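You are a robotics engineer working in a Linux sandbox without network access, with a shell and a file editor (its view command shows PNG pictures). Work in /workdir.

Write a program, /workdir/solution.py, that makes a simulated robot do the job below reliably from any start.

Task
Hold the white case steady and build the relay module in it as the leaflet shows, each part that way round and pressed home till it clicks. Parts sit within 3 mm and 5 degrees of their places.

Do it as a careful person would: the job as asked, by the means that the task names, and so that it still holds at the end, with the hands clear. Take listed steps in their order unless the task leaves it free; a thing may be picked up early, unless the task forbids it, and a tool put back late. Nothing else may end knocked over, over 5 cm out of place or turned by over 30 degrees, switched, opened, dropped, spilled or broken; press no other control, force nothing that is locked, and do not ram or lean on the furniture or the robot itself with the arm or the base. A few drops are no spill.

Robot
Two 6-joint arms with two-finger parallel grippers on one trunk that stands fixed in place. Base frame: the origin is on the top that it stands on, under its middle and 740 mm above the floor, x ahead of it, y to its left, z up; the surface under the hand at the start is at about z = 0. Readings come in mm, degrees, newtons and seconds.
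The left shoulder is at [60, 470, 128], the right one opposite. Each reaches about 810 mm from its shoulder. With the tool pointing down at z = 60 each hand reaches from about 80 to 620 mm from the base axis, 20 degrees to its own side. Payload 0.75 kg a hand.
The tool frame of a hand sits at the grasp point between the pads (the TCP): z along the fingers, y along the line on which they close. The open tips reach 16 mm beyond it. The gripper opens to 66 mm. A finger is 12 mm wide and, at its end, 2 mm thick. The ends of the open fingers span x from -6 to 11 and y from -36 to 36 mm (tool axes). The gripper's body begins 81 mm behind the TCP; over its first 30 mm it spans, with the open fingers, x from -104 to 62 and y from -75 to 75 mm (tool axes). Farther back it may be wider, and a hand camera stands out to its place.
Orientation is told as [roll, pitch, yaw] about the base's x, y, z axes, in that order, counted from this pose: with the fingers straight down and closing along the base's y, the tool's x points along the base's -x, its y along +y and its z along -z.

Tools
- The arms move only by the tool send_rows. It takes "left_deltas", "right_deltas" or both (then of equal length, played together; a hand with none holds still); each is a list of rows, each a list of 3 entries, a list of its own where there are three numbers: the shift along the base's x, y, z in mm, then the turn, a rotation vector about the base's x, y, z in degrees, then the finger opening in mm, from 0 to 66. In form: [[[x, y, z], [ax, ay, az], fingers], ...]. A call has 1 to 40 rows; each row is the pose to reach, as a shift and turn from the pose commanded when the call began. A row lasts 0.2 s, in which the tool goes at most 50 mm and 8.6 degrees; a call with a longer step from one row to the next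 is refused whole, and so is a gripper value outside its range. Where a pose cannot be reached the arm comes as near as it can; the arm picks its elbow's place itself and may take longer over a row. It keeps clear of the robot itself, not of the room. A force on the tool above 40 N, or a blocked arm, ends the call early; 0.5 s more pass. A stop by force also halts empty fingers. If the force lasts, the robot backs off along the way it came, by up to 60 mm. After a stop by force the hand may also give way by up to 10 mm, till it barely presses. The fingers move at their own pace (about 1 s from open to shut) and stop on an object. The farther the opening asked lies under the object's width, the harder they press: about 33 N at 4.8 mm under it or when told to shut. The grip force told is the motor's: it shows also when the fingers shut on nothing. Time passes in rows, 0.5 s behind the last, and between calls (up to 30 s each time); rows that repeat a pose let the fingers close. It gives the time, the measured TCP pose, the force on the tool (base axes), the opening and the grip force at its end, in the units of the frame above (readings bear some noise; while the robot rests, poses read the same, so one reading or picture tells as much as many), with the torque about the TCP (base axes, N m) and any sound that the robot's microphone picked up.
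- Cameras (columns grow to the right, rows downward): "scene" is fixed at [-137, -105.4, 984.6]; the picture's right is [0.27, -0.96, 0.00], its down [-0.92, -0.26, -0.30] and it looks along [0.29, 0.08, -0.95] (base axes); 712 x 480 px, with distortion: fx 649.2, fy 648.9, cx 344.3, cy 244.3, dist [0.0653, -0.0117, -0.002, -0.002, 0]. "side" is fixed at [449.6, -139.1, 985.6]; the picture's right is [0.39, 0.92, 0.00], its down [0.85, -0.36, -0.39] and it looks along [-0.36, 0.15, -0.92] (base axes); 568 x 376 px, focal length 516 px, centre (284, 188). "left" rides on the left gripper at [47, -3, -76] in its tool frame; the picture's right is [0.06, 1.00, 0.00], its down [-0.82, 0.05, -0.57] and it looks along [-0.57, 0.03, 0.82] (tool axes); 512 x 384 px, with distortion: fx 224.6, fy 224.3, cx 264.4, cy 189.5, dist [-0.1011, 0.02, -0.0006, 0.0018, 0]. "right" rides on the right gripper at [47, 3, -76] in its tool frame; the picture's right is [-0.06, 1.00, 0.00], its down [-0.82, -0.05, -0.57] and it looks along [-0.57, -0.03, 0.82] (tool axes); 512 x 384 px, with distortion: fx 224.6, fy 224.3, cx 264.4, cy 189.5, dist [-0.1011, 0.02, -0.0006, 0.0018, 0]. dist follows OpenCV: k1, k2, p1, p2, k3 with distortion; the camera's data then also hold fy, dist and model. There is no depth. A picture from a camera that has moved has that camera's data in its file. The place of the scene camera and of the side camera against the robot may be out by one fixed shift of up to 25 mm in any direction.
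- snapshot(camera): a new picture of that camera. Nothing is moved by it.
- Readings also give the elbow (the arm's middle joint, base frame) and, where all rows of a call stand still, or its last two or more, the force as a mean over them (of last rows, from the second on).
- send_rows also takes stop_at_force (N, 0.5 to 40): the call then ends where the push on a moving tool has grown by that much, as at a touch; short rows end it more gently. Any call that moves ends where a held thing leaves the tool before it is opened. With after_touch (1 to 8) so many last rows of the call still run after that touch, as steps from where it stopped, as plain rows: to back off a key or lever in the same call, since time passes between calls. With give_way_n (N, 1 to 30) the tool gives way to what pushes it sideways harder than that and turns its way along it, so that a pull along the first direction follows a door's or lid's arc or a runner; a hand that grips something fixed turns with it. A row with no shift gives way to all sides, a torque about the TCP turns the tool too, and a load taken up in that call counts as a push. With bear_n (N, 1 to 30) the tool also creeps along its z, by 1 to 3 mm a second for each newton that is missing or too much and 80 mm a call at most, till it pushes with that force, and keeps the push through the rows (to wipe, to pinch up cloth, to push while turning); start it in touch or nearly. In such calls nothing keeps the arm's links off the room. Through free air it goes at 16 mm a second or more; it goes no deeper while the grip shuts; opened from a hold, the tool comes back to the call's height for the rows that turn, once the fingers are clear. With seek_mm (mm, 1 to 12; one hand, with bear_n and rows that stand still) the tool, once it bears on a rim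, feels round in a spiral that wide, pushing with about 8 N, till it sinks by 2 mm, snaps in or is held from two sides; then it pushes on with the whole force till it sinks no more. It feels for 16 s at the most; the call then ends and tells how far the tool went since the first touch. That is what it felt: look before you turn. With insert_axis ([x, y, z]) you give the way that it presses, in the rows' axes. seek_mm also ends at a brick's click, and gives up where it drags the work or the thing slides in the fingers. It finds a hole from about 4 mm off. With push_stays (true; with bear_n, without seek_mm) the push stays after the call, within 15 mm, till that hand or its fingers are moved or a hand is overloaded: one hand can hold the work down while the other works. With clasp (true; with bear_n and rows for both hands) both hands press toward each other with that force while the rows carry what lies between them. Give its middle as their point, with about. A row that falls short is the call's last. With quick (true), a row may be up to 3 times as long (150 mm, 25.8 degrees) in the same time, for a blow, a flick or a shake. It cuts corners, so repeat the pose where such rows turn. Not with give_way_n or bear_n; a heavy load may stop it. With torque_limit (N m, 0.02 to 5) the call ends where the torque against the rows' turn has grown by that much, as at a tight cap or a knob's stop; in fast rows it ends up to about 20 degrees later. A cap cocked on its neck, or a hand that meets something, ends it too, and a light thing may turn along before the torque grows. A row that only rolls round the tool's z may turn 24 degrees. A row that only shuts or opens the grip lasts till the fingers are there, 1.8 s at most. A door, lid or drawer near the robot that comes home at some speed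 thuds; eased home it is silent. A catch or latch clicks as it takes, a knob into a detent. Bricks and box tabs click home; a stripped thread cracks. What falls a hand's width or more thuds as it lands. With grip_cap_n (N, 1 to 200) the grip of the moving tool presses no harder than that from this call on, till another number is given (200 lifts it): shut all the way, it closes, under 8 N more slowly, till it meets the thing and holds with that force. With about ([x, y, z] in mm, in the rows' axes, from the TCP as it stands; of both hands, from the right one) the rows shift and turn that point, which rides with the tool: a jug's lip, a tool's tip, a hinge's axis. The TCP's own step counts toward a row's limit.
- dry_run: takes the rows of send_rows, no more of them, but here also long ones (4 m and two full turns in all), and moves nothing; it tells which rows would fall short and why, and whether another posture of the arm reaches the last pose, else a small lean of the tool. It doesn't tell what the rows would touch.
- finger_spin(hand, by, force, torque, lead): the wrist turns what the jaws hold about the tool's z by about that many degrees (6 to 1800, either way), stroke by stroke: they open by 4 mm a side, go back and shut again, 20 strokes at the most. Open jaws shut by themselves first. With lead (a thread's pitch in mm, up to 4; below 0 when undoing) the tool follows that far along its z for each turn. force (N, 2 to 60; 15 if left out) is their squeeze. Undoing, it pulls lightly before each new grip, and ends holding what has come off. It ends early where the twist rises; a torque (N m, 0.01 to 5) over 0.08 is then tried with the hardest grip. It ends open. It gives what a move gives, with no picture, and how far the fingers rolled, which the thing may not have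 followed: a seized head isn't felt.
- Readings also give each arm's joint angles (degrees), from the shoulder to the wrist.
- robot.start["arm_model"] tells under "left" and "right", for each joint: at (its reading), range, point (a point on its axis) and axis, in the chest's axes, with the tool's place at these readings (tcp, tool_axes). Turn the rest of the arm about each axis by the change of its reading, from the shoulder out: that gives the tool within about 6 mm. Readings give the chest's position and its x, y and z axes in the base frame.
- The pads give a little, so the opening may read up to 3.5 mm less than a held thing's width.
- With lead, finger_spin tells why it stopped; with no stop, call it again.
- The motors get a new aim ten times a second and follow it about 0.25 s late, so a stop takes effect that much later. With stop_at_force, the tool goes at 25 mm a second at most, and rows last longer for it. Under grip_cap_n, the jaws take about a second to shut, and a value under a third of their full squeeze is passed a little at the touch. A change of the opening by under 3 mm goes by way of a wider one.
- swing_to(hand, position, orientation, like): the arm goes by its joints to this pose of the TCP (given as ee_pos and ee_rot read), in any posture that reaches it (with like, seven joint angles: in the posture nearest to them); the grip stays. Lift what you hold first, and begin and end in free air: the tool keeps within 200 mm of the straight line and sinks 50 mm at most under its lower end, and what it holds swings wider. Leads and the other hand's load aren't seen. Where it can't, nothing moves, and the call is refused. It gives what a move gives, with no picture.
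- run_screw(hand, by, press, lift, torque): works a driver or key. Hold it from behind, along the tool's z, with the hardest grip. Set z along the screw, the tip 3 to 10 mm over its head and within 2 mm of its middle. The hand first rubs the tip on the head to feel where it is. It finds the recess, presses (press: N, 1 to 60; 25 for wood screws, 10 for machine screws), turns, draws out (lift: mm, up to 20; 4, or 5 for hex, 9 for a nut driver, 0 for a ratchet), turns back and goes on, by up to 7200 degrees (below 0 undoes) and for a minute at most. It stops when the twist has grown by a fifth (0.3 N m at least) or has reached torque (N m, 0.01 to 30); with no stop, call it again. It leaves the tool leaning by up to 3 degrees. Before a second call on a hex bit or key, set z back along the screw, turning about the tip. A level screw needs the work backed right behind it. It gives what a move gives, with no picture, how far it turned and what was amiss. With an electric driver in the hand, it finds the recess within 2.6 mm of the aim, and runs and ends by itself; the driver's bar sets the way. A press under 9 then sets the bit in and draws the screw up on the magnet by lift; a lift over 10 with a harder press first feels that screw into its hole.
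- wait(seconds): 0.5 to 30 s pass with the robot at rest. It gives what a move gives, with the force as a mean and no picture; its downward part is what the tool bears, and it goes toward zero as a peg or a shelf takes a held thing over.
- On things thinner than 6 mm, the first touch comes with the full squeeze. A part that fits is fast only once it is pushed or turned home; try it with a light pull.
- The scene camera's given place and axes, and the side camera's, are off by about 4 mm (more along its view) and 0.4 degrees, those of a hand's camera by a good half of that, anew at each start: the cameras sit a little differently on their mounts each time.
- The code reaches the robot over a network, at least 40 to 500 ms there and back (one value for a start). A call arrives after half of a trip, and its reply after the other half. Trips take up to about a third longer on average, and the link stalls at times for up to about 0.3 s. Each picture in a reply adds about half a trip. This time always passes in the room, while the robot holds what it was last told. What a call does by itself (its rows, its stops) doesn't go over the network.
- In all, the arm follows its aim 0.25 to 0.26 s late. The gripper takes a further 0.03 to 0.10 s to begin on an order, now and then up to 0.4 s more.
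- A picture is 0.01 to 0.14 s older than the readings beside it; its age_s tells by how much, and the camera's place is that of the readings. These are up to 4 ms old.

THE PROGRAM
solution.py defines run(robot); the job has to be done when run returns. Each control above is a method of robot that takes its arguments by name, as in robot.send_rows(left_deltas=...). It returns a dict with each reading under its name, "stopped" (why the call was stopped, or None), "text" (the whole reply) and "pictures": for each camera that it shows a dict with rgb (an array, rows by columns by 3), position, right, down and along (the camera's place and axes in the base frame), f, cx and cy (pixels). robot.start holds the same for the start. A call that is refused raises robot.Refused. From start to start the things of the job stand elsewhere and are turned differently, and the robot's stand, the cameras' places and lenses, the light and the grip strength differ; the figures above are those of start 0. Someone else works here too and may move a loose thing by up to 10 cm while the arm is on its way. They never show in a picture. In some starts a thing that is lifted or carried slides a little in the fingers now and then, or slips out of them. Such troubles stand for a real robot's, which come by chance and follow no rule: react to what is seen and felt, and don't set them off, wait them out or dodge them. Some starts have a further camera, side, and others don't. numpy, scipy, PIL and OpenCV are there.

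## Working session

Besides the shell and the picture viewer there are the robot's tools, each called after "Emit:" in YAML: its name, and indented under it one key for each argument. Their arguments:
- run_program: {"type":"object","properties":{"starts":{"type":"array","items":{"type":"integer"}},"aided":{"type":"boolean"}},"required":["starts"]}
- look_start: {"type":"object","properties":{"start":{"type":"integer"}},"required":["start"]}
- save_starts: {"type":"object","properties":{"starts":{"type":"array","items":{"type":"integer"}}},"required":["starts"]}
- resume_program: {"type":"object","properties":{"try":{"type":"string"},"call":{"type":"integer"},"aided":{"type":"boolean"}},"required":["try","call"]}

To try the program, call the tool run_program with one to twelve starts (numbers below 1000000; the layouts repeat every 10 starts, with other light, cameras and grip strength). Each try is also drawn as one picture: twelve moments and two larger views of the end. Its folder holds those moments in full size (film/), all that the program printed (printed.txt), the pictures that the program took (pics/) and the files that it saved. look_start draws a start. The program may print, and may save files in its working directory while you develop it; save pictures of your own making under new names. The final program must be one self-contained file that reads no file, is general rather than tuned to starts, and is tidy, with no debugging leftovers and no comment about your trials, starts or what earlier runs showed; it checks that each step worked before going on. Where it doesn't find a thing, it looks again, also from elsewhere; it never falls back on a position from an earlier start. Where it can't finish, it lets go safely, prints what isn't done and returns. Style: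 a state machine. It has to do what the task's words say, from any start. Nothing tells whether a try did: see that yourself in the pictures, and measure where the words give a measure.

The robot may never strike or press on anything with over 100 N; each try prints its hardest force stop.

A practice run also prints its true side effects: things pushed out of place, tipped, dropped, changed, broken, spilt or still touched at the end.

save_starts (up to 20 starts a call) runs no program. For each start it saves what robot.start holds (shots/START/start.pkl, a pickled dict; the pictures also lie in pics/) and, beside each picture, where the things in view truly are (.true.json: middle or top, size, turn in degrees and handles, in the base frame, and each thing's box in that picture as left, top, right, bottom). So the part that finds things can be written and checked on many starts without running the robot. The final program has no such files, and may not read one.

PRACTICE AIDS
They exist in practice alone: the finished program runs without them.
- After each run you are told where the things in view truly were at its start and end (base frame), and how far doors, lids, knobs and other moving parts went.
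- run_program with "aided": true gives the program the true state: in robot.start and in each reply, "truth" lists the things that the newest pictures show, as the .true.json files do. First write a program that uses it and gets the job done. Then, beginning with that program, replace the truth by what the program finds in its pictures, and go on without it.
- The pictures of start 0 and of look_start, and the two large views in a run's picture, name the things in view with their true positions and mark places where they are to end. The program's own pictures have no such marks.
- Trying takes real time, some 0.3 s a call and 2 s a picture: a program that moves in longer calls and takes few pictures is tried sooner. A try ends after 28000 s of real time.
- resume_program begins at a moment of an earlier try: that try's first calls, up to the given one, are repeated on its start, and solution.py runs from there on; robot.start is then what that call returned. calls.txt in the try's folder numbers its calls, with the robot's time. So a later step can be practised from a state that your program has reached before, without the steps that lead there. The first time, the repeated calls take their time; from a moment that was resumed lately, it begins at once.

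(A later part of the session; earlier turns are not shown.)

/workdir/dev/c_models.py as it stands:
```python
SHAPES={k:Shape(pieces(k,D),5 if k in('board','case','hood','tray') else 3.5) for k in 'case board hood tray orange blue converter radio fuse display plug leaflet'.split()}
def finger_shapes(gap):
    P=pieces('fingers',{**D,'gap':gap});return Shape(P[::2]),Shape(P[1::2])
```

```bash
cd /workdir; ls; wc -l src/*.py dev/exp_head.py dev/models.py dev/c_models.py dev/dims.py; cat dev/mkexp.sh; ls runs | tail -15
```

```text
dev
old
pics
runs
shots
solution.py
src
start0
v
    78 src/a_geom.py
   107 src/b_solid.py
   198 src/d_view.py
   138 src/d_wsearch.py
   235 src/e_kin.py
   247 src/f_arm.py
   148 src/g_things.py
   106 src/g_world.py
   288 src/h_job.py
   218 src/i_plan.py
   194 src/j_work.py
   215 src/k_job.py
    97 dev/exp_head.py
    64 dev/models.py
     3 dev/c_models.py
    19 dev/dims.py
  2355 total
cd /workdir; (echo "import sys"; cat src/a_geom.py src/b_solid.py dev/dims.py; echo "D.update($(cat dev/dims.json))"; cat dev/models.py dev/c_models.py src/[d-z]_*.py dev/exp_head.py "$@") > ${OUT:-solution.py}
035_start16
035_start22
035_start8
036_start30
036_start31
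036_start32
036_start33
036_start34
036_start35
036_start36
036_start37
036_start38
036_start39
037_start30
038_start30
```

```bash
cd /workdir; cat src/k_job.py
```

```text
# ----------------------------------------------------------------------------
# The job, as a state machine.
# ----------------------------------------------------------------------------

State = Enum('State', 'SURVEY FIND CHOOSE MAKE_ROOM RELAY SET_DOWN HOLD PICK ALIGN PRESS RELEASE RECOVER FINISH END')
TRIES_A_STEP = 10


class Job(Worker):
    """Each state is a method that does its work, checks it, and returns the next state."""

    def __init__(self, robot):
        super().__init__(robot)
        self.state, self.step, self.plan, self.target = State.SURVEY, STEPS[0], Plan(), None
        self.done, self.pressed_again = {}, []
        self.tries = self.misfits = self.rearranged = self.clicks_before = self.pops_before = 0
        self.trouble = None

    def run(self):
        while self.state is not State.END:
            try:
                self.state = getattr(self, 'on_' + self.state.name.lower())()
            except Trouble as trouble:
                print(f'{self.state.name}: {trouble}')
                self.tries, self.trouble = self.tries + 1, trouble
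                self.state = State.END if self.tries > TRIES_A_STEP + 4 else State.RECOVER
        undone = [step.name for step in STEPS if step.name not in self.done]
        undone += ['a part that came loose again'] * self.is_any_loose()
        print('Not done: ' + ', '.join(undone) if undone else 'The module is built.')

    @property
    def part(self):
        return self.plan.take.thing

    def has_clicked(self):
        """Whether the part has clicked; a latch that lets go and takes again also clicks."""
        clicks, pops = self.link.clicks - self.clicks_before, self.link.pops - self.pops_before
        return clicks > pops or (clicks > 0 and self.offset(self.step, self.part)[0] < 3)

    def is_any_loose(self):
        return self.link.clicks - self.link.pops < len(self.done)

    def next_step(self):
        """The leaflet's next step; but where a latch has let go, an earlier one to press home again."""
        done = [step for step in STEPS if step.name in self.done]
        if self.is_any_loose() and not any(map(self.load, self.arms.values())):
            stack = [step for step in done[::-1] if not step.is_sideways]
            open_to_press = stack[:1] + ([step for step in done[::-1] if step.is_sideways] if 'hood' in self.done else stack)
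            for step in open_to_press:
                if step.name not in self.pressed_again:
                    return step
        return next((step for step in STEPS if step.name not in self.done), None)

    def parts_for(self, step):
        """The parts that would do for a step."""
        part = self.done.get(step.name) or self.load(self.arms[step.hand]) or self.things.get(step.name)
        spare = [plug for plug in self.plugs if plug not in self.done.values()]
        return [part] if part else [plug for plug in spare if plug.host] or spare

    def clear_hands(self):
        for arm in sorted(self.arms.values(), key=lambda arm: arm is self.holder):
            if arm is self.holder:
                self.free_case()
            self.rest(arm)

    def on_survey(self):
        for arm in self.arms.values():
            self.rest(arm)
            self.calibrate(arm)
        self.find_leaflet(self.overviews())
        return State.FIND

    def on_find(self):
        """Finds whatever has no known place."""
        self.clear_hands()
        views = self.overviews()
        for kind in dict.fromkeys(thing.kind for thing in self.lost()):
            self.find([thing for thing in self.lost() if thing.kind == kind], views)
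        board, rails = self.things['board'], self.things['rails']
        if rails.place is None:
            rails.put(None, above(board.pose(), -board.floor))
        return State.CHOOSE

    def on_choose(self):
        if self.tries > TRIES_A_STEP:
            return State.FINISH
        if self.lost():
            return State.FIND
        step = self.step = self.next_step()
        if step is None:
            return State.FINISH
        if self.berth is None:
            self.berth = self.case.pose().copy()
        parts = self.parts_for(step)
        self.plan = self.best_plan(step, parts)
        if any(self.load(arm) and (arm.hand != step.hand or self.misfits > 2 or self.plan.score < ENOUGH / 3)
               for arm in self.arms.values()):
            return State.SET_DOWN
        if self.plan.score < ENOUGH and self.rearranged < 3 and not isinstance(parts[0].host, Arm):
            self.rearranged += 1
            room = self.room_for([step])
            if room < ENOUGH:
                alike = [other for other in STEPS if other.kind == step.kind and other.name not in self.done]
                self.target = self.roomier_place(alike or [step]) or self.roomier_place([step])
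                if self.target:
                    return State.MAKE_ROOM
            if not parts[0].host and room > 2 * self.plan.score:
                self.target = self.handier_place(step, parts, self.plan.score)
                if self.target:
                    return State.RELAY
        if not self.plan.take:
            raise Trouble(f'there is no room to put the {step.name} in')
        return State.HOLD

    def on_make_room(self):
        place, hold = self.target
        self.clear_hands()
        self.hold_case(hold)
        self.slide_case(place)
        return State.CHOOSE

    def on_relay(self):
        pick, host, place = self.target
        self.clear_hands()
        self.pick(pick)
        self.lay(pick.thing, host, place)
        return State.CHOOSE

    def on_set_down(self):
        """Lays a part that is badly held on the table, to take it afresh."""
        self.clear_hands()
        for part in filter(None, map(self.load, self.arms.values())):
            self.lay(part, *self.spare_place(part))
        self.misfits = 0
        return State.CHOOSE

    def on_hold(self):
        if self.plan.hold is not self.hold:
            self.clear_hands()
            self.hold_case(self.plan.hold)
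        return State.PICK

    def on_pick(self):
        step, part = self.step, self.part
        self.clicks_before, self.pops_before = self.link.clicks, self.link.pops
        if part.host is self.case:
            self.pressed_again.append(step.name)
            self.grasp(self.plan.take)
            part.put(self.arms[step.hand], inverse(self.arms[step.hand].pose) @ part.pose(self.arms[step.hand]))
            return State.PRESS
        if not isinstance(part.host, Arm):
            if step.hides_case:
                self.preview(step, self.plan.take.grasp)
            self.pick(self.plan.take)
        return State.ALIGN

    def on_align(self):
        self.line_up(self.step, self.part)
        return State.PRESS

    def on_press(self):
        step, part = self.step, self.part
        (self.press_sideways if step.is_sideways else self.press_down)(step, part, self.has_clicked)
        if not (self.has_clicked() or step.name in self.done):
            self.misfits += 1
            raise Trouble(f'the {part.name} did not click home')
        return State.RELEASE

    def on_release(self):
        step, part, arm = self.step, self.part, self.part.host
        part.put(self.case, step.home)
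        self.done[step.name] = part
        self.tries = self.misfits = self.rearranged = 0
        self.spurned = []
        if not self.is_any_loose():
            self.pressed_again = []
        self.let_go(arm, GRIPS[step.kind])
        self.check_seat(arm, step, part)
        return State.CHOOSE

    def on_recover(self):
        """Takes stock after a trouble: what is still held, and what has to be looked for."""
        self.link.call('wait', seconds=1)
        for arm in self.arms.values():
            part = self.load(arm)
            if part and arm.gap < GRIPS[part.kind].width / 2:
                if self.is_near_home(self.step, part, 3):
                    part.put(self.case, self.step.short_of_home(self.offset(self.step, part)[0]))
                else:
                    part.fall()
            elif part and self.done.get(self.step.name) is part:
                return State.RELEASE
        for arm in self.arms.values():
            if arm is not self.holder:
                self.retreat(arm, self.step)
        if self.plan.take and self.tries > 1 and not isinstance(self.trouble, (Missing, Moved)):
            self.spurned += [self.plan.take.grasp, self.plan.hold.grasp]
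        if self.hold and (self.spurned or not self.hold.grip.is_met_by(self.holder.gap)):
            self.clear_hands()
        if isinstance(self.trouble, Missing):
            thing = self.trouble.thing
            (thing.root() if self.tries % 2 or thing.host is self.case else thing).astray = True
        if self.case.astray and not self.done:
            self.berth = None
        return State.CHOOSE

    def on_finish(self):
        if any(map(self.load, self.arms.values())):
            return State.SET_DOWN
        self.clear_hands()
        return State.END


def run(robot):
    Job(robot).run()
```

```bash
cd /workdir; cat src/j_work.py
```

```text
# ----------------------------------------------------------------------------
# The handwork: taking hold, lining up, pressing home and letting go.
# ----------------------------------------------------------------------------


def squared(place, planned):
    """A place in the hand, as the pads correct it: centred between them, and flat on both."""
    x, _, z, _, pitch, _ = to_twist(inverse(PAD) @ place @ inverse(planned) @ PAD)
    return PAD @ shift(x, 0, z) @ turn(y=pitch) @ inverse(PAD) @ planned


class Worker(Planner):
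    def sight(self, arm, thing, grasp):
        """Looks at a thing that the hand is about to grasp, and makes sure that it still lies there."""
        root, planned = thing.root(), thing.pose()
        self.go(arm, viewpoint(planned @ grasp), OPEN)
        self.spot(self.look(arm), root)
        if norm(step_between(planned, thing.pose())) > 15:
            raise Moved(root)

    def grasp(self, option):
        """Shuts the fingers on a thing, by sight."""
        arm, thing, grip, grasp = self.arms[option.hand], option.thing, option.grip, option.grasp
        self.sight(arm, thing, grasp)
        height = thing.shape.high[2] - grip.tips_z + 7
        arm.slide(above(thing.pose(arm) @ grasp, height), grip.opening)
        view = self.look(arm)
        self.track(view, thing.root(), NEAR)
        if thing.host:
            self.track(view, thing, STEADY)
        arm.settle(above(thing.pose(arm) @ grasp, height), 1.5, tries=2)
        arm.slide(above(thing.pose(arm) @ grasp, 1.0), speed=8)
        arm.settle(thing.pose(arm) @ grasp, 0.8, tries=3)
        arm.check(arm.grip(0))
        if not grip.is_met_by(arm.gap):
            self.let_go(arm, grip)
            raise Missing(thing)

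    def let_go(self, arm, grip):
        arm.relax()
        arm.grip(grip.opening)
        arm.rise(STANDOFF)

    def hold_case(self, hold):
        self.grasp(hold)
        self.hold = hold

    def free_case(self):
        hold, self.hold = self.hold, None
        if hold:
            self.let_go(self.arms[hold.hand], hold.grip)

    def slide_case(self, place):
        """Draws the held case over the table."""
        arm, grasp = self.arms[self.hold.hand], inverse(self.case.pose()) @ self.holder.pose
        goal = place @ grasp
        arm.slide(goal, speed=4, free=False)
        for _ in range(3):
            arm.aim_at(stepped(arm.aim, 0.7 * step_between(arm.pose, goal) * [1, 1, 0, 0, 0, 1]), speed=3, rest=1, free=False)
        reached = arm.pose @ inverse(grasp)
        self.case.put(None, upright(*reached[:2, 3], 0, yaw_of(reached)))
        self.free_case()
        self.spot(self.look(arm), self.case)

    def pick(self, take):
        arm, part = self.arms[take.hand], take.thing
        self.grasp(take)
        part.put(arm, squared(inverse(arm.pose) @ part.pose(arm), inverse(take.grasp)))
        arm.slide(above(arm.pose, 12), speed=5)
        self.leave(arm, STANDOFF - 12)
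        self.watch(self.look(arm), part, JUST_TAKEN)

    def lay(self, part, host, place):
        """Sets a held part down, on the table or on another thing."""
        arm = part.host

        def goal(height):
            return above((host.pose(arm) if host else np.eye(4)) @ place @ inverse(part.place), height)

        self.go(arm, goal(STANDOFF))
        view = self.look(arm)
        self.watch(view, part)
        if host:
            self.spot(view, host.root())
        arm.slide(goal(7))
        arm.settle(goal(6), 1.5, tries=2)
        arm.slide(goal(-2), speed=3, free=False)
        part.put(host, place)
        part.floor = 0.0
        self.let_go(arm, GRIPS[part.kind])

    def aligned(self, step, part, gap):
        """The tool's pose with the held part so far short of its home."""
        return above(self.case.pose(part.host), -0.6 * step.is_sideways) @ step.short_of_home(gap) @ inverse(part.place)

    def offset(self, step, part):
        """Where the held part is from its home: along the way in, across it, and turned."""
        error = step_between(step.home, inverse(self.case.pose(part.host)) @ part.pose())
        along = error[:3] @ step.axis
        return -along, error[:3] - along * step.axis, error[3:]

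    def push_axis(self, step):
        return self.case.pose(self.arms[step.hand])[:3, :3] @ step.axis

    def preview(self, step, grasp):
        """Sights the case with the empty hand, from where it will hold a part that hides it."""
        arm, before = self.arms[step.hand], step.short_of_home(step.depth + 3) @ grasp
        self.go(arm, above(self.case.pose() @ before, 40), OPEN)
        self.spot(self.look(arm), self.case)
        arm.slide(above(self.case.pose(arm) @ before, 12))
        self.track(self.look(arm), self.case, NEAR)

    def keep_in_sight(self, step, part):
        """Follows the held part, and the case as far as the part leaves it in sight."""
        view = self.look(part.host)
        self.watch(view, part)
        if not step.hides_case:
            return self.track(view, self.case, STEADY)
        found = self.measure(view, self.case, STEADY)
        if found.count > 60 and found.support > GOOD_FIT:
            self.note(view, self.case, found, charted=False)

    def line_up(self, step, part):
        arm = part.host
        self.go(arm, above(self.aligned(step, part, step.depth + 8), 35))
        view = self.look(arm)
        self.watch(view, part)
        if not step.hides_case:
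            self.spot(view, self.case)
        arm.slide(self.aligned(step, part, step.depth + 8), speed=10)
        for tolerance in (0.7, 0.7, 0.7, 0.9, 1.2, 1.6):
            self.keep_in_sight(step, part)
            gap, across, turned = self.offset(step, part)
            if gap < step.depth + 4.5 and norm(across) < tolerance and norm(turned) < 1.5 * tolerance:
                return
            arm.settle(self.aligned(step, part, step.depth + 3), 0.5, self.push_axis(step), tries=3)
        raise Trouble(f'the {part.name} would not line up')

    def press_down(self, step, part, has_clicked):
        """Presses a part that is lined up; where it sits on a rim, the hand feels round for the way in."""
        arm, axis = part.host, self.push_axis(step)
        if self.offset(step, part)[0] > 3:
            arm.slide(self.aligned(step, part, 1.0), speed=3, free=False)
        for force in (7, 14, 22):
            if has_clicked() or (force > 7 and self.offset(step, part)[0] > step.depth - 2):
                break
            arm.check(arm.aim_at(arm.aim_to_push(self.aligned(step, part, 0), force * axis), speed=4, rest=1, free=False))
        if not has_clicked():
            arm.play([arm.aim] * 3, free=False, bear_n=18, seek_mm=4, insert_axis=axis.tolist())

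    def press_sideways(self, step, part, has_clicked):
        """Pushes a plug in, ever harder, while the other hand pushes back as hard."""
        arm, holder = part.host, self.holder
        stand, first = holder.joints, self.case.pose(arm)
        if self.offset(step, part)[0] > 6:
            arm.slide(self.aligned(step, part, 5.0), speed=3, free=False)
        for push in PLUG_PUSHES:
            self.keep_in_sight(step, part)
            gap, across, turned = self.offset(step, part)
            if has_clicked() or norm(across) > 4 or norm(turned) > 6 or norm(step_between(first, self.case.pose(arm))) > 18:
                break
            force = push * self.push_axis(step)
            self.link.ramp({arm: arm.aim_to_push(self.aligned(step, part, max(gap - 2, 0)), force + 0.7 * DOWN),
                            holder: holder.aim_to_stand(stand, -force, part.pose()[:3, 3])})
        self.link.ramp({arm: arm.aim_to_stand(arm.joints), holder: holder.aim_to_stand(holder.joints)}, speed=8)
        self.keep_in_sight(step, part)

    def check_seat(self, arm, step, part):
        """Looks whether a part that was let go sits in its place; if not, it counts as loose."""
        view = self.look(arm)
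        self.track(view, self.case, NEAR)
        found = self.measure(view, part, CLOSE)
        error = step_between(self.case.pose(arm) @ step.home, found.seen)
        if found.support > GOOD_FIT and (norm(error[:3]) > 3 or norm(error[3:]) > 5):
            print(f'the {part.name} does not seem to sit right')

    def is_near_home(self, step, part, margin):
        if self.case.place is None or part.kind != step.kind:
            return False
        gap, across, _ = self.offset(step, part)
        return -margin < gap < step.depth + margin / 2 and norm(across) < margin

    def retreat(self, arm, step):
        """Takes a hand away from whatever it touches; a part that has not gone home is drawn out again."""
        part = self.load(arm)
        arm.relax()
        if not part:
            arm.grip(min(arm.gap + 14, OPEN))
        elif self.is_near_home(step, part, 25):
            axis = (part.pose() @ inverse(step.home))[:3, :3] @ step.axis
            goal = shift(*axis * -(step.depth + 8)) @ arm.pose
            arm.slide(goal, speed=4, free=False)
            arm.settle(goal, 2.0, tries=3)
        self.leave(arm, min(STANDOFF, 130 - arm.pose[2, 3]))
```

```bash
cd /workdir; cat src/i_plan.py
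```

```text
# ----------------------------------------------------------------------------
# Planning: the grasps and holds that leave both arms most room.
# ----------------------------------------------------------------------------

STANDOFF = 50.0
PLUG_PUSHES = (6, 9, 12, 15, 18, 21)
ROOMY, ENOUGH = 16.0, 5.0
CASE_SHIFTS = [(0, 0)] + [(r * np.cos(a), r * np.sin(a)) for r in (22, 40) for a in np.radians([0, -30, 30, -60, 60, -90, 90, 180])]
CASE_TURNS = (0, -10, 10, -19, 19)
SPARE_SPOTS = [(x, y) for x in (90, 140, 40, 190, 290) for y in (-130, -180, -230, -280, 130, 180, 230)]


def viewpoint(grasp):
    """Where the hand first looks at what it is going to grasp."""
    return above(grasp @ shift(z=-45), 18)


def way_in(grasp):
    return [grasp, above(grasp, STANDOFF), viewpoint(grasp)]


@dataclass
class Option:
    """One way for a hand to take a part or to hold the case."""
    score: float
    hand: str
    grip: Grip
    grasp: np.ndarray
    thing: Thing
    balls: np.ndarray    # the room that the arm takes meanwhile


@dataclass
class Plan:
    score: float = 0.0
    take: Option = None
    hold: Option = None


def best_first(options):
    return sorted(options, key=lambda option: -option.score)


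def paired(takes, holds):
    """The take and the hold that leave most room, also between the two arms."""
    best, takes = Plan(), best_first(takes)[:24]
    for hold in best_first(holds):
        for take in itertools.takewhile(lambda take: take.score * hold.score / ROOMY > best.score, takes):
            gap = min(1.5 * (ball_gaps(take.balls, hold.balls).min() + 2 - ARM_GAP), ROOMY)
            best = best_first([best, Plan(take.score * hold.score * gap / ROOMY ** 2, take, hold)])[0]
    return best


@contextmanager
def supposing(thing, place, host=None):
    """Lets a thing lie elsewhere, in thought."""
    real = thing.host, thing.place
    thing.host, thing.place = host, place
    try:
        yield
    finally:
        thing.host, thing.place = real


class Planner(Bench):
    def __init__(self, robot):
        super().__init__(robot)
        self.spurned = []

    def weigh(self, hand, grip, thing, choices, shared=None, force=None):
        """Scores choices of (grasp, cost, poses that it needs) by their least gap; fingers need less than the rest.

        The first so many poses are shared with the other arm; a force is made in the first one.
        """
        solved = [(*choice, postures) for choice in choices if len(postures := postures_for(hand, choice[2])) == len(choice[2])]
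        if not solved:
            return []
        grasps, costs, poses, postures = map(np.array, zip(*solved))
        room, finger = Room(hand, HAND_BALLS, self.boxes([thing])), np.r_[TIP_BALLS, ROOT_BALLS]
        fingers = np.r_[both_fingers(finger, grip.width), both_fingers(finger, grip.opening)]
        balls, weights = placed(poses, fingers), np.where(fingers[:, 2] > -20, 8, 3)
        gaps = np.minimum(box_gaps(balls, room.boxes), ball_gaps(balls, room.balls) - 3) * weights
        slack = np.minimum(np.abs(postures[..., 4]) - 8, np.minimum(postures - JOINT_LOW, JOINT_HIGH - postures).min(axis=2) - 3)
        clear = room.clearance(postures.reshape(-1, 6)).reshape(slack.shape)
        scores = np.min([gaps.min(axis=2), 2.5 * slack, clear], axis=(0, 2)).clip(0, ROOMY)
        scores *= 1 - costs - 0.012 * np.maximum(60 - postures[:, 0, 2], 0)
        options = []
        for score, grasp, joints in zip(scores, grasps, postures):
            if score > 0:
                aims = [] if force is None else [joints[0] + bend(hand, joints[0], force)]
                taken = arm_balls(hand, [*joints[:shared], *aims], hand_balls(grip.opening)).reshape(-1, 4)
                taken = taken[np.linalg.norm(taken[:, :2] - self.case.pose()[:2, 3], axis=1) < 280]
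                score *= 0.4 ** sum(np.allclose(grasp, other) for other in self.spurned)
                options.append(Option(score, hand, grip, grasp, thing, taken))
        return best_first(options)

    def is_allowed(self, option):
        """Whether the robot lets a hand take a thing where it lies, which may be close to the robot's feet."""
        pose = option.thing.pose() @ option.grasp
        balls = placed(pose, hand_balls(option.grip.opening))
        gap = min(box_gaps(balls, BASE_PLATES).min(), ball_gaps(balls, POST_BALLS[:2]).min())
        return gap > 35 or self.arms[option.hand].may_reach(pose, option.grip.opening)

    def push(self, step):
        """The force that a step needs sideways."""
        return PLUG_PUSHES[3] * self.case.pose()[:3, :3] @ step.axis if step.is_sideways else None

    def takes(self, step, part=None):
        """Ways to bring a part home."""
        grip, case = GRIPS[step.kind], self.case.pose()
        before = case @ step.short_of_home(step.depth + 8)
        in_hand = part is not None and isinstance(part.host, Arm)
        choices = [(grasp, cost, [case @ step.home @ grasp, before @ grasp, above(before @ grasp, 35)]
                    + (way_in(part.pose() @ grasp) if part and not in_hand else []))
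                   for grasp, cost in ([(inverse(part.place), 0)] if in_hand else grip.grasps())]
        options = self.weigh(step.hand, grip, part, choices, force=self.push(step))
        return list(filter(self.is_allowed, options)) if part and not part.host else options

    def picks(self, part):
        """Ways for either hand to take a part, only to lay it elsewhere."""
        options = []
        for hand, grip in itertools.product(HANDS, [GRIPS[part.kind]] + LENGTHWISE * (part.kind == 'plug')):
            choices = [(grasp, cost + 0.4 * (grip in LENGTHWISE), way_in(part.pose() @ grasp)) for grasp, cost in grip.grasps()]
            options += self.weigh(hand, grip, part, choices)
        return list(itertools.islice(filter(self.is_allowed, best_first(options)), 6))

    def ear_holds(self, hand, *places, force=None):
        grip = GRIPS[hand + ' ear']
        choices = [(grasp, cost / 3, [pose for place in places for pose in way_in(place @ grasp)]) for grasp, cost in grip.grasps()]
        return self.weigh(hand, grip, self.case, choices, 1, force)

    def holds(self, step):
        return self.ear_holds(OTHER[step.hand], self.case.pose(), force=-self.push(step) if step.is_sideways else None)

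    def best_plan(self, step, parts):
        """The best plan for a step; the present hold is kept where it will do."""
        takes = [take for part in parts for take in self.takes(step, part)]
        if self.hold and self.hold.hand != step.hand and not step.is_sideways:
            plan = paired(takes, [self.hold])
            if plan.score > 0.6 * self.hold.score:
                return plan
        return paired(takes, self.holds(step)) if takes else Plan()

    def is_clear(self, thing, margin):
        """Whether a thing, with what sits in it, keeps a margin from all else."""
        own = [other for other in self.known() if other.root() is thing]
        balls = np.concatenate([placed(other.pose() @ inverse(other.place), other.balls()) for other in own])
        fixed = np.r_[POST_BALLS, BASE_BALLS]
        return min(box_gaps(balls, BASE_PLATES + self.boxes(own)).min(), ball_gaps(balls, fixed).min()) > margin

    def room_for(self, steps, floor=0.0):
        """The least score that the case's place allows the steps; it stops counting at a floor."""
        least = ROOMY
        for step in steps:
            takes = self.takes(step) if least > floor else []
            least = min(least, paired(takes, self.holds(step)).score if takes and takes[0].score > floor else 0)
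        return least

    def roomier_place(self, steps):
        """A place for the case near its first one where the steps have more room, and a hold to slide it there."""
        here, best, most = self.case.pose(), None, max(1.5 * self.room_for(steps), ENOUGH / 2)
        places = [stepped(self.berth, np.array([x, y, 0, 0, 0, yaw])) for x, y in CASE_SHIFTS for yaw in CASE_TURNS]
        for place in sorted(places, key=lambda place: norm(step_between(here, place) * [1, 1, 1, 1, 1, 1.8])):
            with supposing(self.case, place):
                score = self.room_for(steps, most) if self.is_clear(self.case, 10) else 0
            holds = score > most and best_first(self.ear_holds('left', here, place) + self.ear_holds('right', here, place))
            if holds:
                best, most = (place, holds[0]), 1.2 * score
            if most > 2 * ENOUGH:
                break
        return best

    def free_places(self, part):
        """Where a part may be laid, as host and place, spot by spot: a plug on the fitted hood, or else on the table."""
        hood, here, yaws = self.things['hood'], part.pose(), range(0, 360, 30)
        if part.kind == 'plug' and hood.host is self.case and not any(plug.host is hood for plug in self.plugs):
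            yield [(hood, upright(-22, 0, hood.shape.high[2], yaw)) for yaw in yaws]
        for spot in sorted(SPARE_SPOTS, key=lambda spot: norm(here[:2, 3] - spot)):
            places = []
            for place in [upright(*spot, 0, yaw_of(here) + yaw) for yaw in yaws]:
                with supposing(part, place):
                    places += [(None, place)] * bool(self.is_clear(part, 30))
            yield places

    def laying(self, pick, host, place):
        """The score for laying a part down with the grasp that took it."""
        part = pick.thing
        with supposing(part, place, host):
            options = self.weigh(pick.hand, pick.grip, part, [(pick.grasp, 0, way_in(part.pose() @ pick.grasp))])
        return options[0].score if options else 0.0

    def spare_place(self, part):
        """A place where the hand can lay what it holds."""
        pick = Option(ROOMY, part.host.hand, GRIPS[part.kind], inverse(part.place), part, NO_BALLS)
        for places in self.free_places(part):
            best = max(places, key=lambda place: self.laying(pick, *place), default=None)
            if best and self.laying(pick, *best) > ENOUGH:
                return best
        raise Trouble(f'there is no room to lay the {part.name} down')

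    def handier_place(self, step, parts, score):
        """A way to take one of the parts, the most awkward first, and a place from which it is easier to bring home."""
        holds, most, best = self.holds(step), 1.5 * score, None
        for picks in sorted(filter(None, map(self.picks, parts)), key=lambda picks: picks[0].score):
            part = picks[0].thing
            for places in self.free_places(part):
                for host, place in places:
                    with supposing(part, place, host):
                        onward = paired(self.takes(step, part), holds).score
                    for pick in picks if onward > most else []:
                        score = onward * pick.score * self.laying(pick, host, place) / ROOMY ** 2
                        if score > most:
                            most, best = score, (pick, host, place)
                if best and most > 0.3 * picks[0].score * self.room_for([step]) / ROOMY:
                    break
            if best:
                return best
        return None
```

```bash
cd /workdir; cat src/h_job.py src/g_world.py
```

```text
# ----------------------------------------------------------------------------
# The bench: what is where, how the arms get about, and how things are found.
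# ----------------------------------------------------------------------------

OTHER = {'left': 'right', 'right': 'left'}
REST_POSES = {'left': pointing((285, 300, 215), -45), 'right': pointing((230, -290, 230), 45)}
LOOKOUT_HEIGHT = 150.0
SCAN = [(x, y) for x in (190, 60, -60, 300) for y in (0, -150, 170, -300, 310)]
TABLE = (150, 0), (260, 420)
WIDE = ([4, 4, 6, 2.5, 2.5, 2], 22)
NEAR = ([3, 3, 3, 1.5, 1.5, 1.5], 14)
STEADY = ([1.5, 1.5, 1.5, 0.2, 0.2, 0.5], 9)
CLOSE = ([1.2, 1.2, 1.2, 0.7, 0.7, 0.7], 7)
JUST_TAKEN = ([0.6, 0.3, 0.8, 0.3, 0.6, 0.3], 6)
HELD_STILL = ([0.15, 0.1, 0.15, 0.1, 0.2, 0.1], 4)
HELD_LOOSE = ([3, 0.2, 5, 0.3, 6, 0.3], 22)
ALL_YAWS = np.arange(0, 360, 12.0)
LOOKALIKES = {'plug': (90, 180, 270), 'orange': (), 'blue': (), 'converter': (), 'fuse': ()}
GOOD_FIT, GOOD_FIND = 0.5, 0.42
SURE_FIND = {'plug': 0.58, 'hood': 0.62, 'tray': 0.5}


class Missing(Trouble):
    """A thing is not where it should be."""

    def __init__(self, thing):
        super().__init__(f'the {thing.name} is not where it was')
        self.thing = thing


class Moved(Trouble):
    """A thing was found near where it should be."""

    def __init__(self, thing):
        super().__init__(f'the {thing.name} has moved')
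        self.thing = thing


def above(pose, height):
    return shift(z=height) @ pose


class Bench:
    def __init__(self, robot):
        self.link = Link(robot)
        self.arms = self.link.arms
        self.chart = Chart(self.arms)
        self.things = {kind: Thing(kind, kind) for kind in ('tray', 'case', 'board', 'hood', 'leaflet', 'rails')}
        self.case, self.tray = self.things['case'], self.things['tray']
        for name, (x, y) in TRAY_PLACES.items():
            self.things[name] = Thing(name, name.split()[0], shift(x, y, 5), self.tray)
        self.plugs = [Thing(f'plug {k + 1}', 'plug') for k in range(4)]
        self.things.update({plug.name: plug for plug in self.plugs})
        self.hold = self.berth = None

    @property
    def holder(self):
        return self.hold and self.arms[self.hold.hand]

    def lost(self):
        return [thing for thing in self.things.values()
                if (thing.place is None or thing.astray) and thing.kind not in ('leaflet', 'rails')]

    def known(self):
        return [thing for thing in self.things.values() if thing.root().place is not None]

    def load(self, arm):
        return next((thing for thing in self.things.values() if thing.host is arm), None)

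    def group(self, thing):
        """The shapes of a thing and of all that sits in it, with their places in its frame."""
        return [(thing.shape, np.eye(4))] + [(part.shape, part.place) for part in self.things.values() if part.host is thing]

    # -- getting about ---------------------------------------------------------

    def load_balls(self, arm):
        return self.load(arm).balls() if self.load(arm) else NO_BALLS

    def boxes(self, without=()):
        return [box for thing in self.known() if thing not in without and not isinstance(thing.host, Arm)
                for box in thing.boxes()]

    def room(self, arm, opening=None):
        other = self.arms[OTHER[arm.hand]]
        others = arm_balls(other.hand, other.joints, np.r_[hand_balls(other.gap), self.load_balls(other)])
        return Room(arm.hand, hand_balls(max(arm.gap, opening or 0)), self.boxes(), others + [0, 0, 0, ARM_GAP],
                    self.load_balls(arm))

    def go(self, arm, pose, opening=None):
        """Takes the hand to a pose in free air."""
        goal, opening = None if pose is None else reachable(arm.hand, pose), None if self.load(arm) else opening
        path = None if goal is None else self.room(arm, opening).route(arm.joints, goal)
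        if path is None:
            raise Trouble(f'no free way for the {arm.hand} arm')
        arm.travel(path, opening)

    def rest(self, arm):
        if norm(step_between(arm.pose, REST_POSES[arm.hand])) > 30:
            self.go(arm, REST_POSES[arm.hand], OPEN)

    def leave(self, arm, height):
        """Takes the hand up; where something is in the way there, to wherever it has more room."""
        room = self.room(arm)
        upward = postures_for(arm.hand, [above(arm.pose, rise) for rise in np.arange(6, height, 6)], arm.joints)
        gaps = room.clearance([arm.joints, *upward])
        if gaps.min() > min(gaps[0], 12) - 2:
            arm.rise(height)
        elif len(path := room.way_out(arm.joints)) > 1:
            arm.follow(spaced(path), speed=10)

    def lookout(self, arm, point, height=LOOKOUT_HEIGHT):
        """A roomy pose, near the arm's posture, from which its camera sees a point on the table."""
        room, best = self.room(arm, None if self.load(arm) else OPEN), (-np.inf, None)
        for yaw, pitch in itertools.product(range(-180, 180, 20), (10, -10, -25)):
            pose = pointing((*point, 10), yaw, pitch) @ shift(15, 0, -height)
            joints = reachable(arm.hand, pose)
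            if joints is not None and joints[4] > 20:
                gap = room.clearance(joints)[0]
                score = min(gap, 50) - 0.1 * abs(joints[5]) - 0.03 * norm(joints - arm.joints) + 0.3 * pitch
                best = max(best, (score if gap > 20 else -np.inf, pose), key=lambda pair: pair[0])
        return best[1]

    # -- looking ---------------------------------------------------------------

    def snapshot(self, camera):
        return View(self.link.call('snapshot', camera=camera)['pictures'][camera])

    def overviews(self):
        """A new view from each fixed camera."""
        views = {camera: self.snapshot(camera) for camera in self.link.fixed_cameras}
        for camera, view in views.items():
            view.eye = Eye(self.chart, camera, view.given)
        return list(views.values())

    def look(self, arm):
        view = self.snapshot(arm.hand)
        view.eye = Eye(self.chart, arm.hand, view.given, arm)
        view.fingers = [(shape, inverse(arm.mount)) for shape in finger_shapes(arm.gap)]
        return view

    def calibrate(self, arm):
        """Finds how the hand's camera sits against the open fingers."""
        view = self.snapshot(arm.hand)
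        arm.given_mount = inverse(arm.read_pose) @ view.given
        tips, roots = finger_shapes(arm.gap)
        guess = inverse(arm.given_mount)
        found = fit(view, [(tips, np.eye(4))], guess, [2, 2, 3, 0.25, 0.25, 0.25], [(roots, guess)],
                    pivot=arm.given_mount, reach=14)
        arm.mount = inverse(found.pose) if found.support > 0.7 else arm.given_mount
        return found.support > 0.7

    def measure(self, view, thing, level, guess=None):
        """Fits a thing near where it is expected."""
        camera, arm, (doubt, reach) = inverse(view.pose), view.eye.arm, level
        others = [(other.shape, camera @ other.pose(arm)) for other in self.known()
                  if thing not in (other, other.host) and other.shape and other.kind != 'leaflet']
        guess = camera @ (thing.pose(arm) if guess is None else guess)
        pivot = inverse(thing.place) @ PAD if isinstance(thing.host, Arm) else None
        found = fit(view, self.group(thing), guess, doubt, others, pivot, camera[:3, 2], reach)
        if reach > 10 and pivot is None:
            found = fit(view, self.group(thing), found.pose, CLOSE[0], others, up=camera[:3, 2], reach=CLOSE[1])
        found.seen = view.pose @ found.pose
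        return found

    def colours(self, view):
        if view.colours is None:
            loads = [(load.shape, inverse(view.pose) @ load.pose()) for load in map(self.load, self.arms.values()) if load]
            balls = [arm_balls(arm.hand, arm.joints, hand_balls(arm.gap))
                     for arm in self.arms.values() if arm is not view.eye.arm]
            view.colours = Colours(view, loads, np.concatenate([POST_BALLS, *balls]))
        return view.colours

    def rate(self, view, thing, guess):
        """Fits a thing near a guess, and tells how well edges and colours bear that out."""
        found = self.measure(view, thing, WIDE, guess)
        pattern = pattern_of(self.group(thing), inverse(found.pose)[:3, 3], -thing.floor, 400)
        found.quality = min(found.support, 1.2) * self.colours(view).scores(pattern, found.pose)[0]
        return found

    def rate_all_ways(self, view, thing, guess):
        """The best fit among the ways round in which a thing looks much alike."""
        found = [self.rate(view, thing, guess)]
        if found[0].quality > 0.2:
            level = upright(*found[0].seen[:2, 3], guess[2, 3], yaw_of(found[0].seen))
            found += [self.rate(view, thing, level @ turn(z=angle)) for angle in LOOKALIKES.get(thing.kind, (180,))]
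        return max(found, key=lambda one: one.quality)

    def is_taken(self, thing, pose):
        """Whether another thing is known to lie there."""
        centre = np.r_[apply(pose, [*thing.shape.middle[:2], 6]), 0.0]
        boxes = [box for other in self.known() if other.root() is not thing and other.kind != 'rails'
                 and not isinstance(other.host, Arm) for box in other.boxes()]
        return box_gaps(centre[None], boxes)[0] < 6

    def search(self, view, thing, middle, reach, yaws=ALL_YAWS, count=3):
        """The likeliest places of a thing that lies on the table, the best first."""
        guesses = candidates(self.colours(view), self.group(thing), shift(z=thing.floor), middle, reach, yaws, count)
        guesses = [(score, pose) for score, pose in guesses if not self.is_taken(thing, pose)]
        rate = self.rate_all_ways if yaws is ALL_YAWS else self.rate
        found = [rate(view, thing, pose) for score, pose in guesses if score > max(0.5, guesses[0][0] - 0.25)]
        return sorted(found, key=lambda one: -one.quality)

    def note(self, view, thing, found, charted=True):
        """Takes a fit for true."""
        arm = view.eye.arm
        if isinstance(thing.host, Arm):
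            thing.place = arm.mount @ found.pose
        elif thing.host:
            thing.place = inverse(thing.host.pose(arm)) @ view.pose @ found.pose
        else:
            sighting = Sighting(view, found.pose)
            if charted:
                self.chart.add(thing, sighting)
            if arm:
                thing.seen[arm] = sighting

    def track(self, view, thing, level):
        """Follows a thing that should be very near where it was last seen."""
        found = self.measure(view, thing, level)
        if found.support < GOOD_FIT and level is not WIDE:
            found = self.measure(view, thing, WIDE)
        if found.support < GOOD_FIT:
            raise Missing(thing)
        self.note(view, thing, found, charted=False)

    def watch(self, view, part, level=HELD_STILL):
        """Follows a held part, which can only slide and tip between the pads."""
        found, slid = self.measure(view, part, level), False
        if found.support < 0.55:
            loose = self.measure(view, part, HELD_LOOSE)
            slid = loose.support > max(found.support + 0.2, GOOD_FIT)
            found = loose if slid else found
        if slid or level is not HELD_STILL:
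            self.note(view, part, found)
        return found

    def spot(self, view, thing):
        """Finds a thing again that should lie about where it was."""
        found = [(self.rate_all_ways if thing.kind == 'plug' else self.rate)(view, thing, thing.pose())]
        if found[0].quality < 0.62:
            found += self.search(view, thing, thing.pose()[:2, 3], 40, yaw_of(thing.pose()) + np.arange(-24, 25, 8), 2)
        best = max(found, key=lambda one: one.quality)
        if best.quality < (0.6 if best.support > 0.65 else 1) * GOOD_FIND:
            raise Missing(thing)
        self.note(view, thing, best)

    def look_round(self, things, point):
        """Looks round a point with the nearer free hand, for things of one kind."""
        for arm in sorted(self.arms.values(), key=lambda arm: (bool(self.load(arm)), norm(shoulder(arm.hand)[:2] - point))):
            pose = self.lookout(arm, point)
            if pose is not None:
                self.go(arm, pose, OPEN)
                view, things = self.look(arm), list(things)
                for found in self.search(view, things[0], point, 130, count=5 + len(things)):
                    if things and found.quality > SURE_FIND.get(things[0].kind, GOOD_FIND) and not self.is_taken(things[0], found.seen):
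                        self.note(view, things.pop(0), found)
                return

    def find(self, things, views):
        """Finds things of one kind by a hand's camera: where the fixed cameras suggest, else all over the table."""
        points = [(0.5, thing.pose()[:2, 3]) for thing in things if thing.place is not None]
        for thing in things:
            thing.put(None, None)
        hints = [(found, view) for view in views for found in self.search(view, things[0], *TABLE, count=3 + len(things))]
        points += [(found.quality, found.seen[:2, 3]) for found, _ in hints] + [(0.25, np.array(spot, float)) for spot in SCAN]
        tried = []
        for point in [point for quality, point in sorted(points, key=lambda pair: -pair[0]) if quality >= 0.25]:
            left = [thing for thing in things if thing.place is None]
            if left and all(norm(point - other) > 35 for other in tried + [t.place[:2, 3] for t in things if t not in left]):
                tried.append(point)
                self.look_round(left, point)
        for thing, view in itertools.product(things, views):
            if thing.place is None:
                raise Trouble(f'the {thing.name} is nowhere to be seen')
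            for found in [found for found, source in hints if source is view]:
                error = step_between(thing.pose(), view.pose @ found.pose)
                if found.quality > GOOD_FIND and norm(error[:2]) < 20 + norm(thing.shape.high) / 2 and norm(error[3:]) < 15:
                    self.chart.confirm(thing, Sighting(view, found.pose))
                    break

    def find_leaflet(self, views):
        leaflet = self.things['leaflet']
        found = [(found, view) for view in views
                 for found in self.search(view, leaflet, (450, 0), (170, 220), np.arange(-132, -47, 6.0))]
        best, view = max(found, key=lambda pair: pair[0].quality, default=(None, None))
        if best and best.quality > GOOD_FIND:
            self.note(view, leaflet, best)
        return leaflet.place is not None
# ----------------------------------------------------------------------------
# The chart: things stand upright on the table and stay put, so their sightings
# tell both where they are and how far the joints and the fixed cameras are off.
# ----------------------------------------------------------------------------

JOINT_DOUBT = [1.5, 1.0, 1.0, 1.5, 2.2, 2.5]
CAMERA_DOUBT = [4, 4, 4, 0.4, 0.4, 0.4]
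SOURCES = ('left', 'right', 'scene', 'side')
DOUBTS = np.r_[JOINT_DOUBT, JOINT_DOUBT, CAMERA_DOUBT, CAMERA_DOUBT, 14, 14, 14]


class Sighting:
    """The pose of a thing in one view."""

    def __init__(self, view, in_camera):
        self.eye, self.in_camera = view.eye, in_camera
        self.rates = np.stack([step_between(self.pose(), self.eye.pose(0.1 * nudge) @ in_camera) / 0.1
                               for nudge in np.eye(len(self.eye.unknowns))], axis=1)

    def pose(self):
        return self.eye.pose() @ self.in_camera


class Eye:
    """Where a camera was when it took a picture, by the chart as it stands."""

    def __init__(self, chart, source, given, arm=None):
        self.chart, self.source, self.given, self.arm = chart, source, given, arm
        self.reading = arm.reading if arm else None
        first = 6 * SOURCES.index(source)
        self.unknowns = list(range(first, first + 6)) + ([] if arm else [24, 25, 26])

    def pose(self, nudge=0.0):
        errors = self.chart.errors[self.unknowns] + nudge
        if self.arm:
            return tcp_at(self.source, self.reading + errors) @ self.arm.mount
        return shift(*errors[6:]) @ self.given @ from_twist(errors[:6])


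@dataclass
class Site:
    """One stay of a thing on the table."""
    pose: np.ndarray
    size: float
    sightings: list


class Chart:
    def __init__(self, arms):
        self.arms, self.errors, self.sites = arms, np.zeros(len(DOUBTS)), []

    def confirm(self, thing, sighting):
        """Takes in a sighting that agrees with a thing's site, instead of older ones from much the same posture."""
        eye, site, cost = sighting.eye, thing.site, self.improve()
        errors, poses, older = self.errors.copy(), [other.pose.copy() for other in self.sites], site.sightings
        site.sightings = [sighting] + older
        self.improve()
        agrees = self.improve() < cost + 30
        if agrees:
            site.sightings = [sighting] + [old for old in older if old.eye.source != eye.source
                                           or (eye.arm and np.abs(old.eye.reading - eye.reading).max() > 15)]
        else:
            self.errors, site.sightings = errors, older
            for other, pose in zip(self.sites, poses):
                other.pose[:] = pose
        self.improve()
        return agrees

    def add(self, thing, sighting):
        """Takes in any sighting; where it does not agree, the thing gets a new site."""
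        if thing.site is None or not self.confirm(thing, sighting):
            pose = sighting.pose()
            thing.put(None, upright(*pose[:2, 3], thing.floor, yaw_of(pose)))
            thing.site = Site(thing.place, norm(thing.shape.high - thing.shape.low), [sighting])
            self.sites.append(thing.site)
            self.improve()

    def equations(self, site, sighting):
        """A sighting's misfit, and its change with the errors and with the site, all in units of doubt."""
        eye, seen = sighting.eye, sighting.pose()
        ray = seen[:3, 3] - eye.pose()[:3, 3]
        smallness = norm(ray) / site.size
        along = np.outer(unit(ray), unit(ray))
        weight = np.diag([0, 0, 0, 1 / (0.8 + smallness), 1 / (0.8 + smallness), 1 / (0.8 + 0.2 * smallness)])
        weight[:3, :3] = (np.eye(3) - along) / 2.5 + along / (2.5 + 0.005 * smallness * norm(ray))
        return weight @ step_between(site.pose, seen), weight @ sighting.rates, -weight[:, [0, 1, 5]]

    def improve(self):
        """One step of least squares; gives the misfit that is left."""
        count = len(DOUBTS) + 3 * len(self.sites)
        rows, sides = [np.eye(len(DOUBTS), count) / DOUBTS[:, None]], [-self.errors / DOUBTS]
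        for k, site in enumerate(self.sites):
            for sighting in site.sightings:
                misfit, by_errors, by_site = self.equations(site, sighting)
                rows.append(np.zeros((6, count)))
                rows[-1][:, sighting.eye.unknowns] = by_errors
                rows[-1][:, len(DOUBTS) + 3 * k:len(DOUBTS) + 3 * k + 3] = by_site
                sides.append(-misfit)
        rows, sides = np.concatenate(rows), np.concatenate(sides)
        change = np.linalg.lstsq(rows, sides, rcond=None)[0]
        self.errors += change[:len(DOUBTS)]
        for site, (x, y, yaw) in zip(self.sites, change[len(DOUBTS):].reshape(-1, 3)):
            site.pose[:] = stepped(site.pose, np.array([x, y, 0, 0, 0, yaw]))
        for k, hand in enumerate(HANDS):
            self.arms[hand].offsets = self.errors[6 * k:6 * k + 6].copy()
        return norm(rows @ change - sides) ** 2
```

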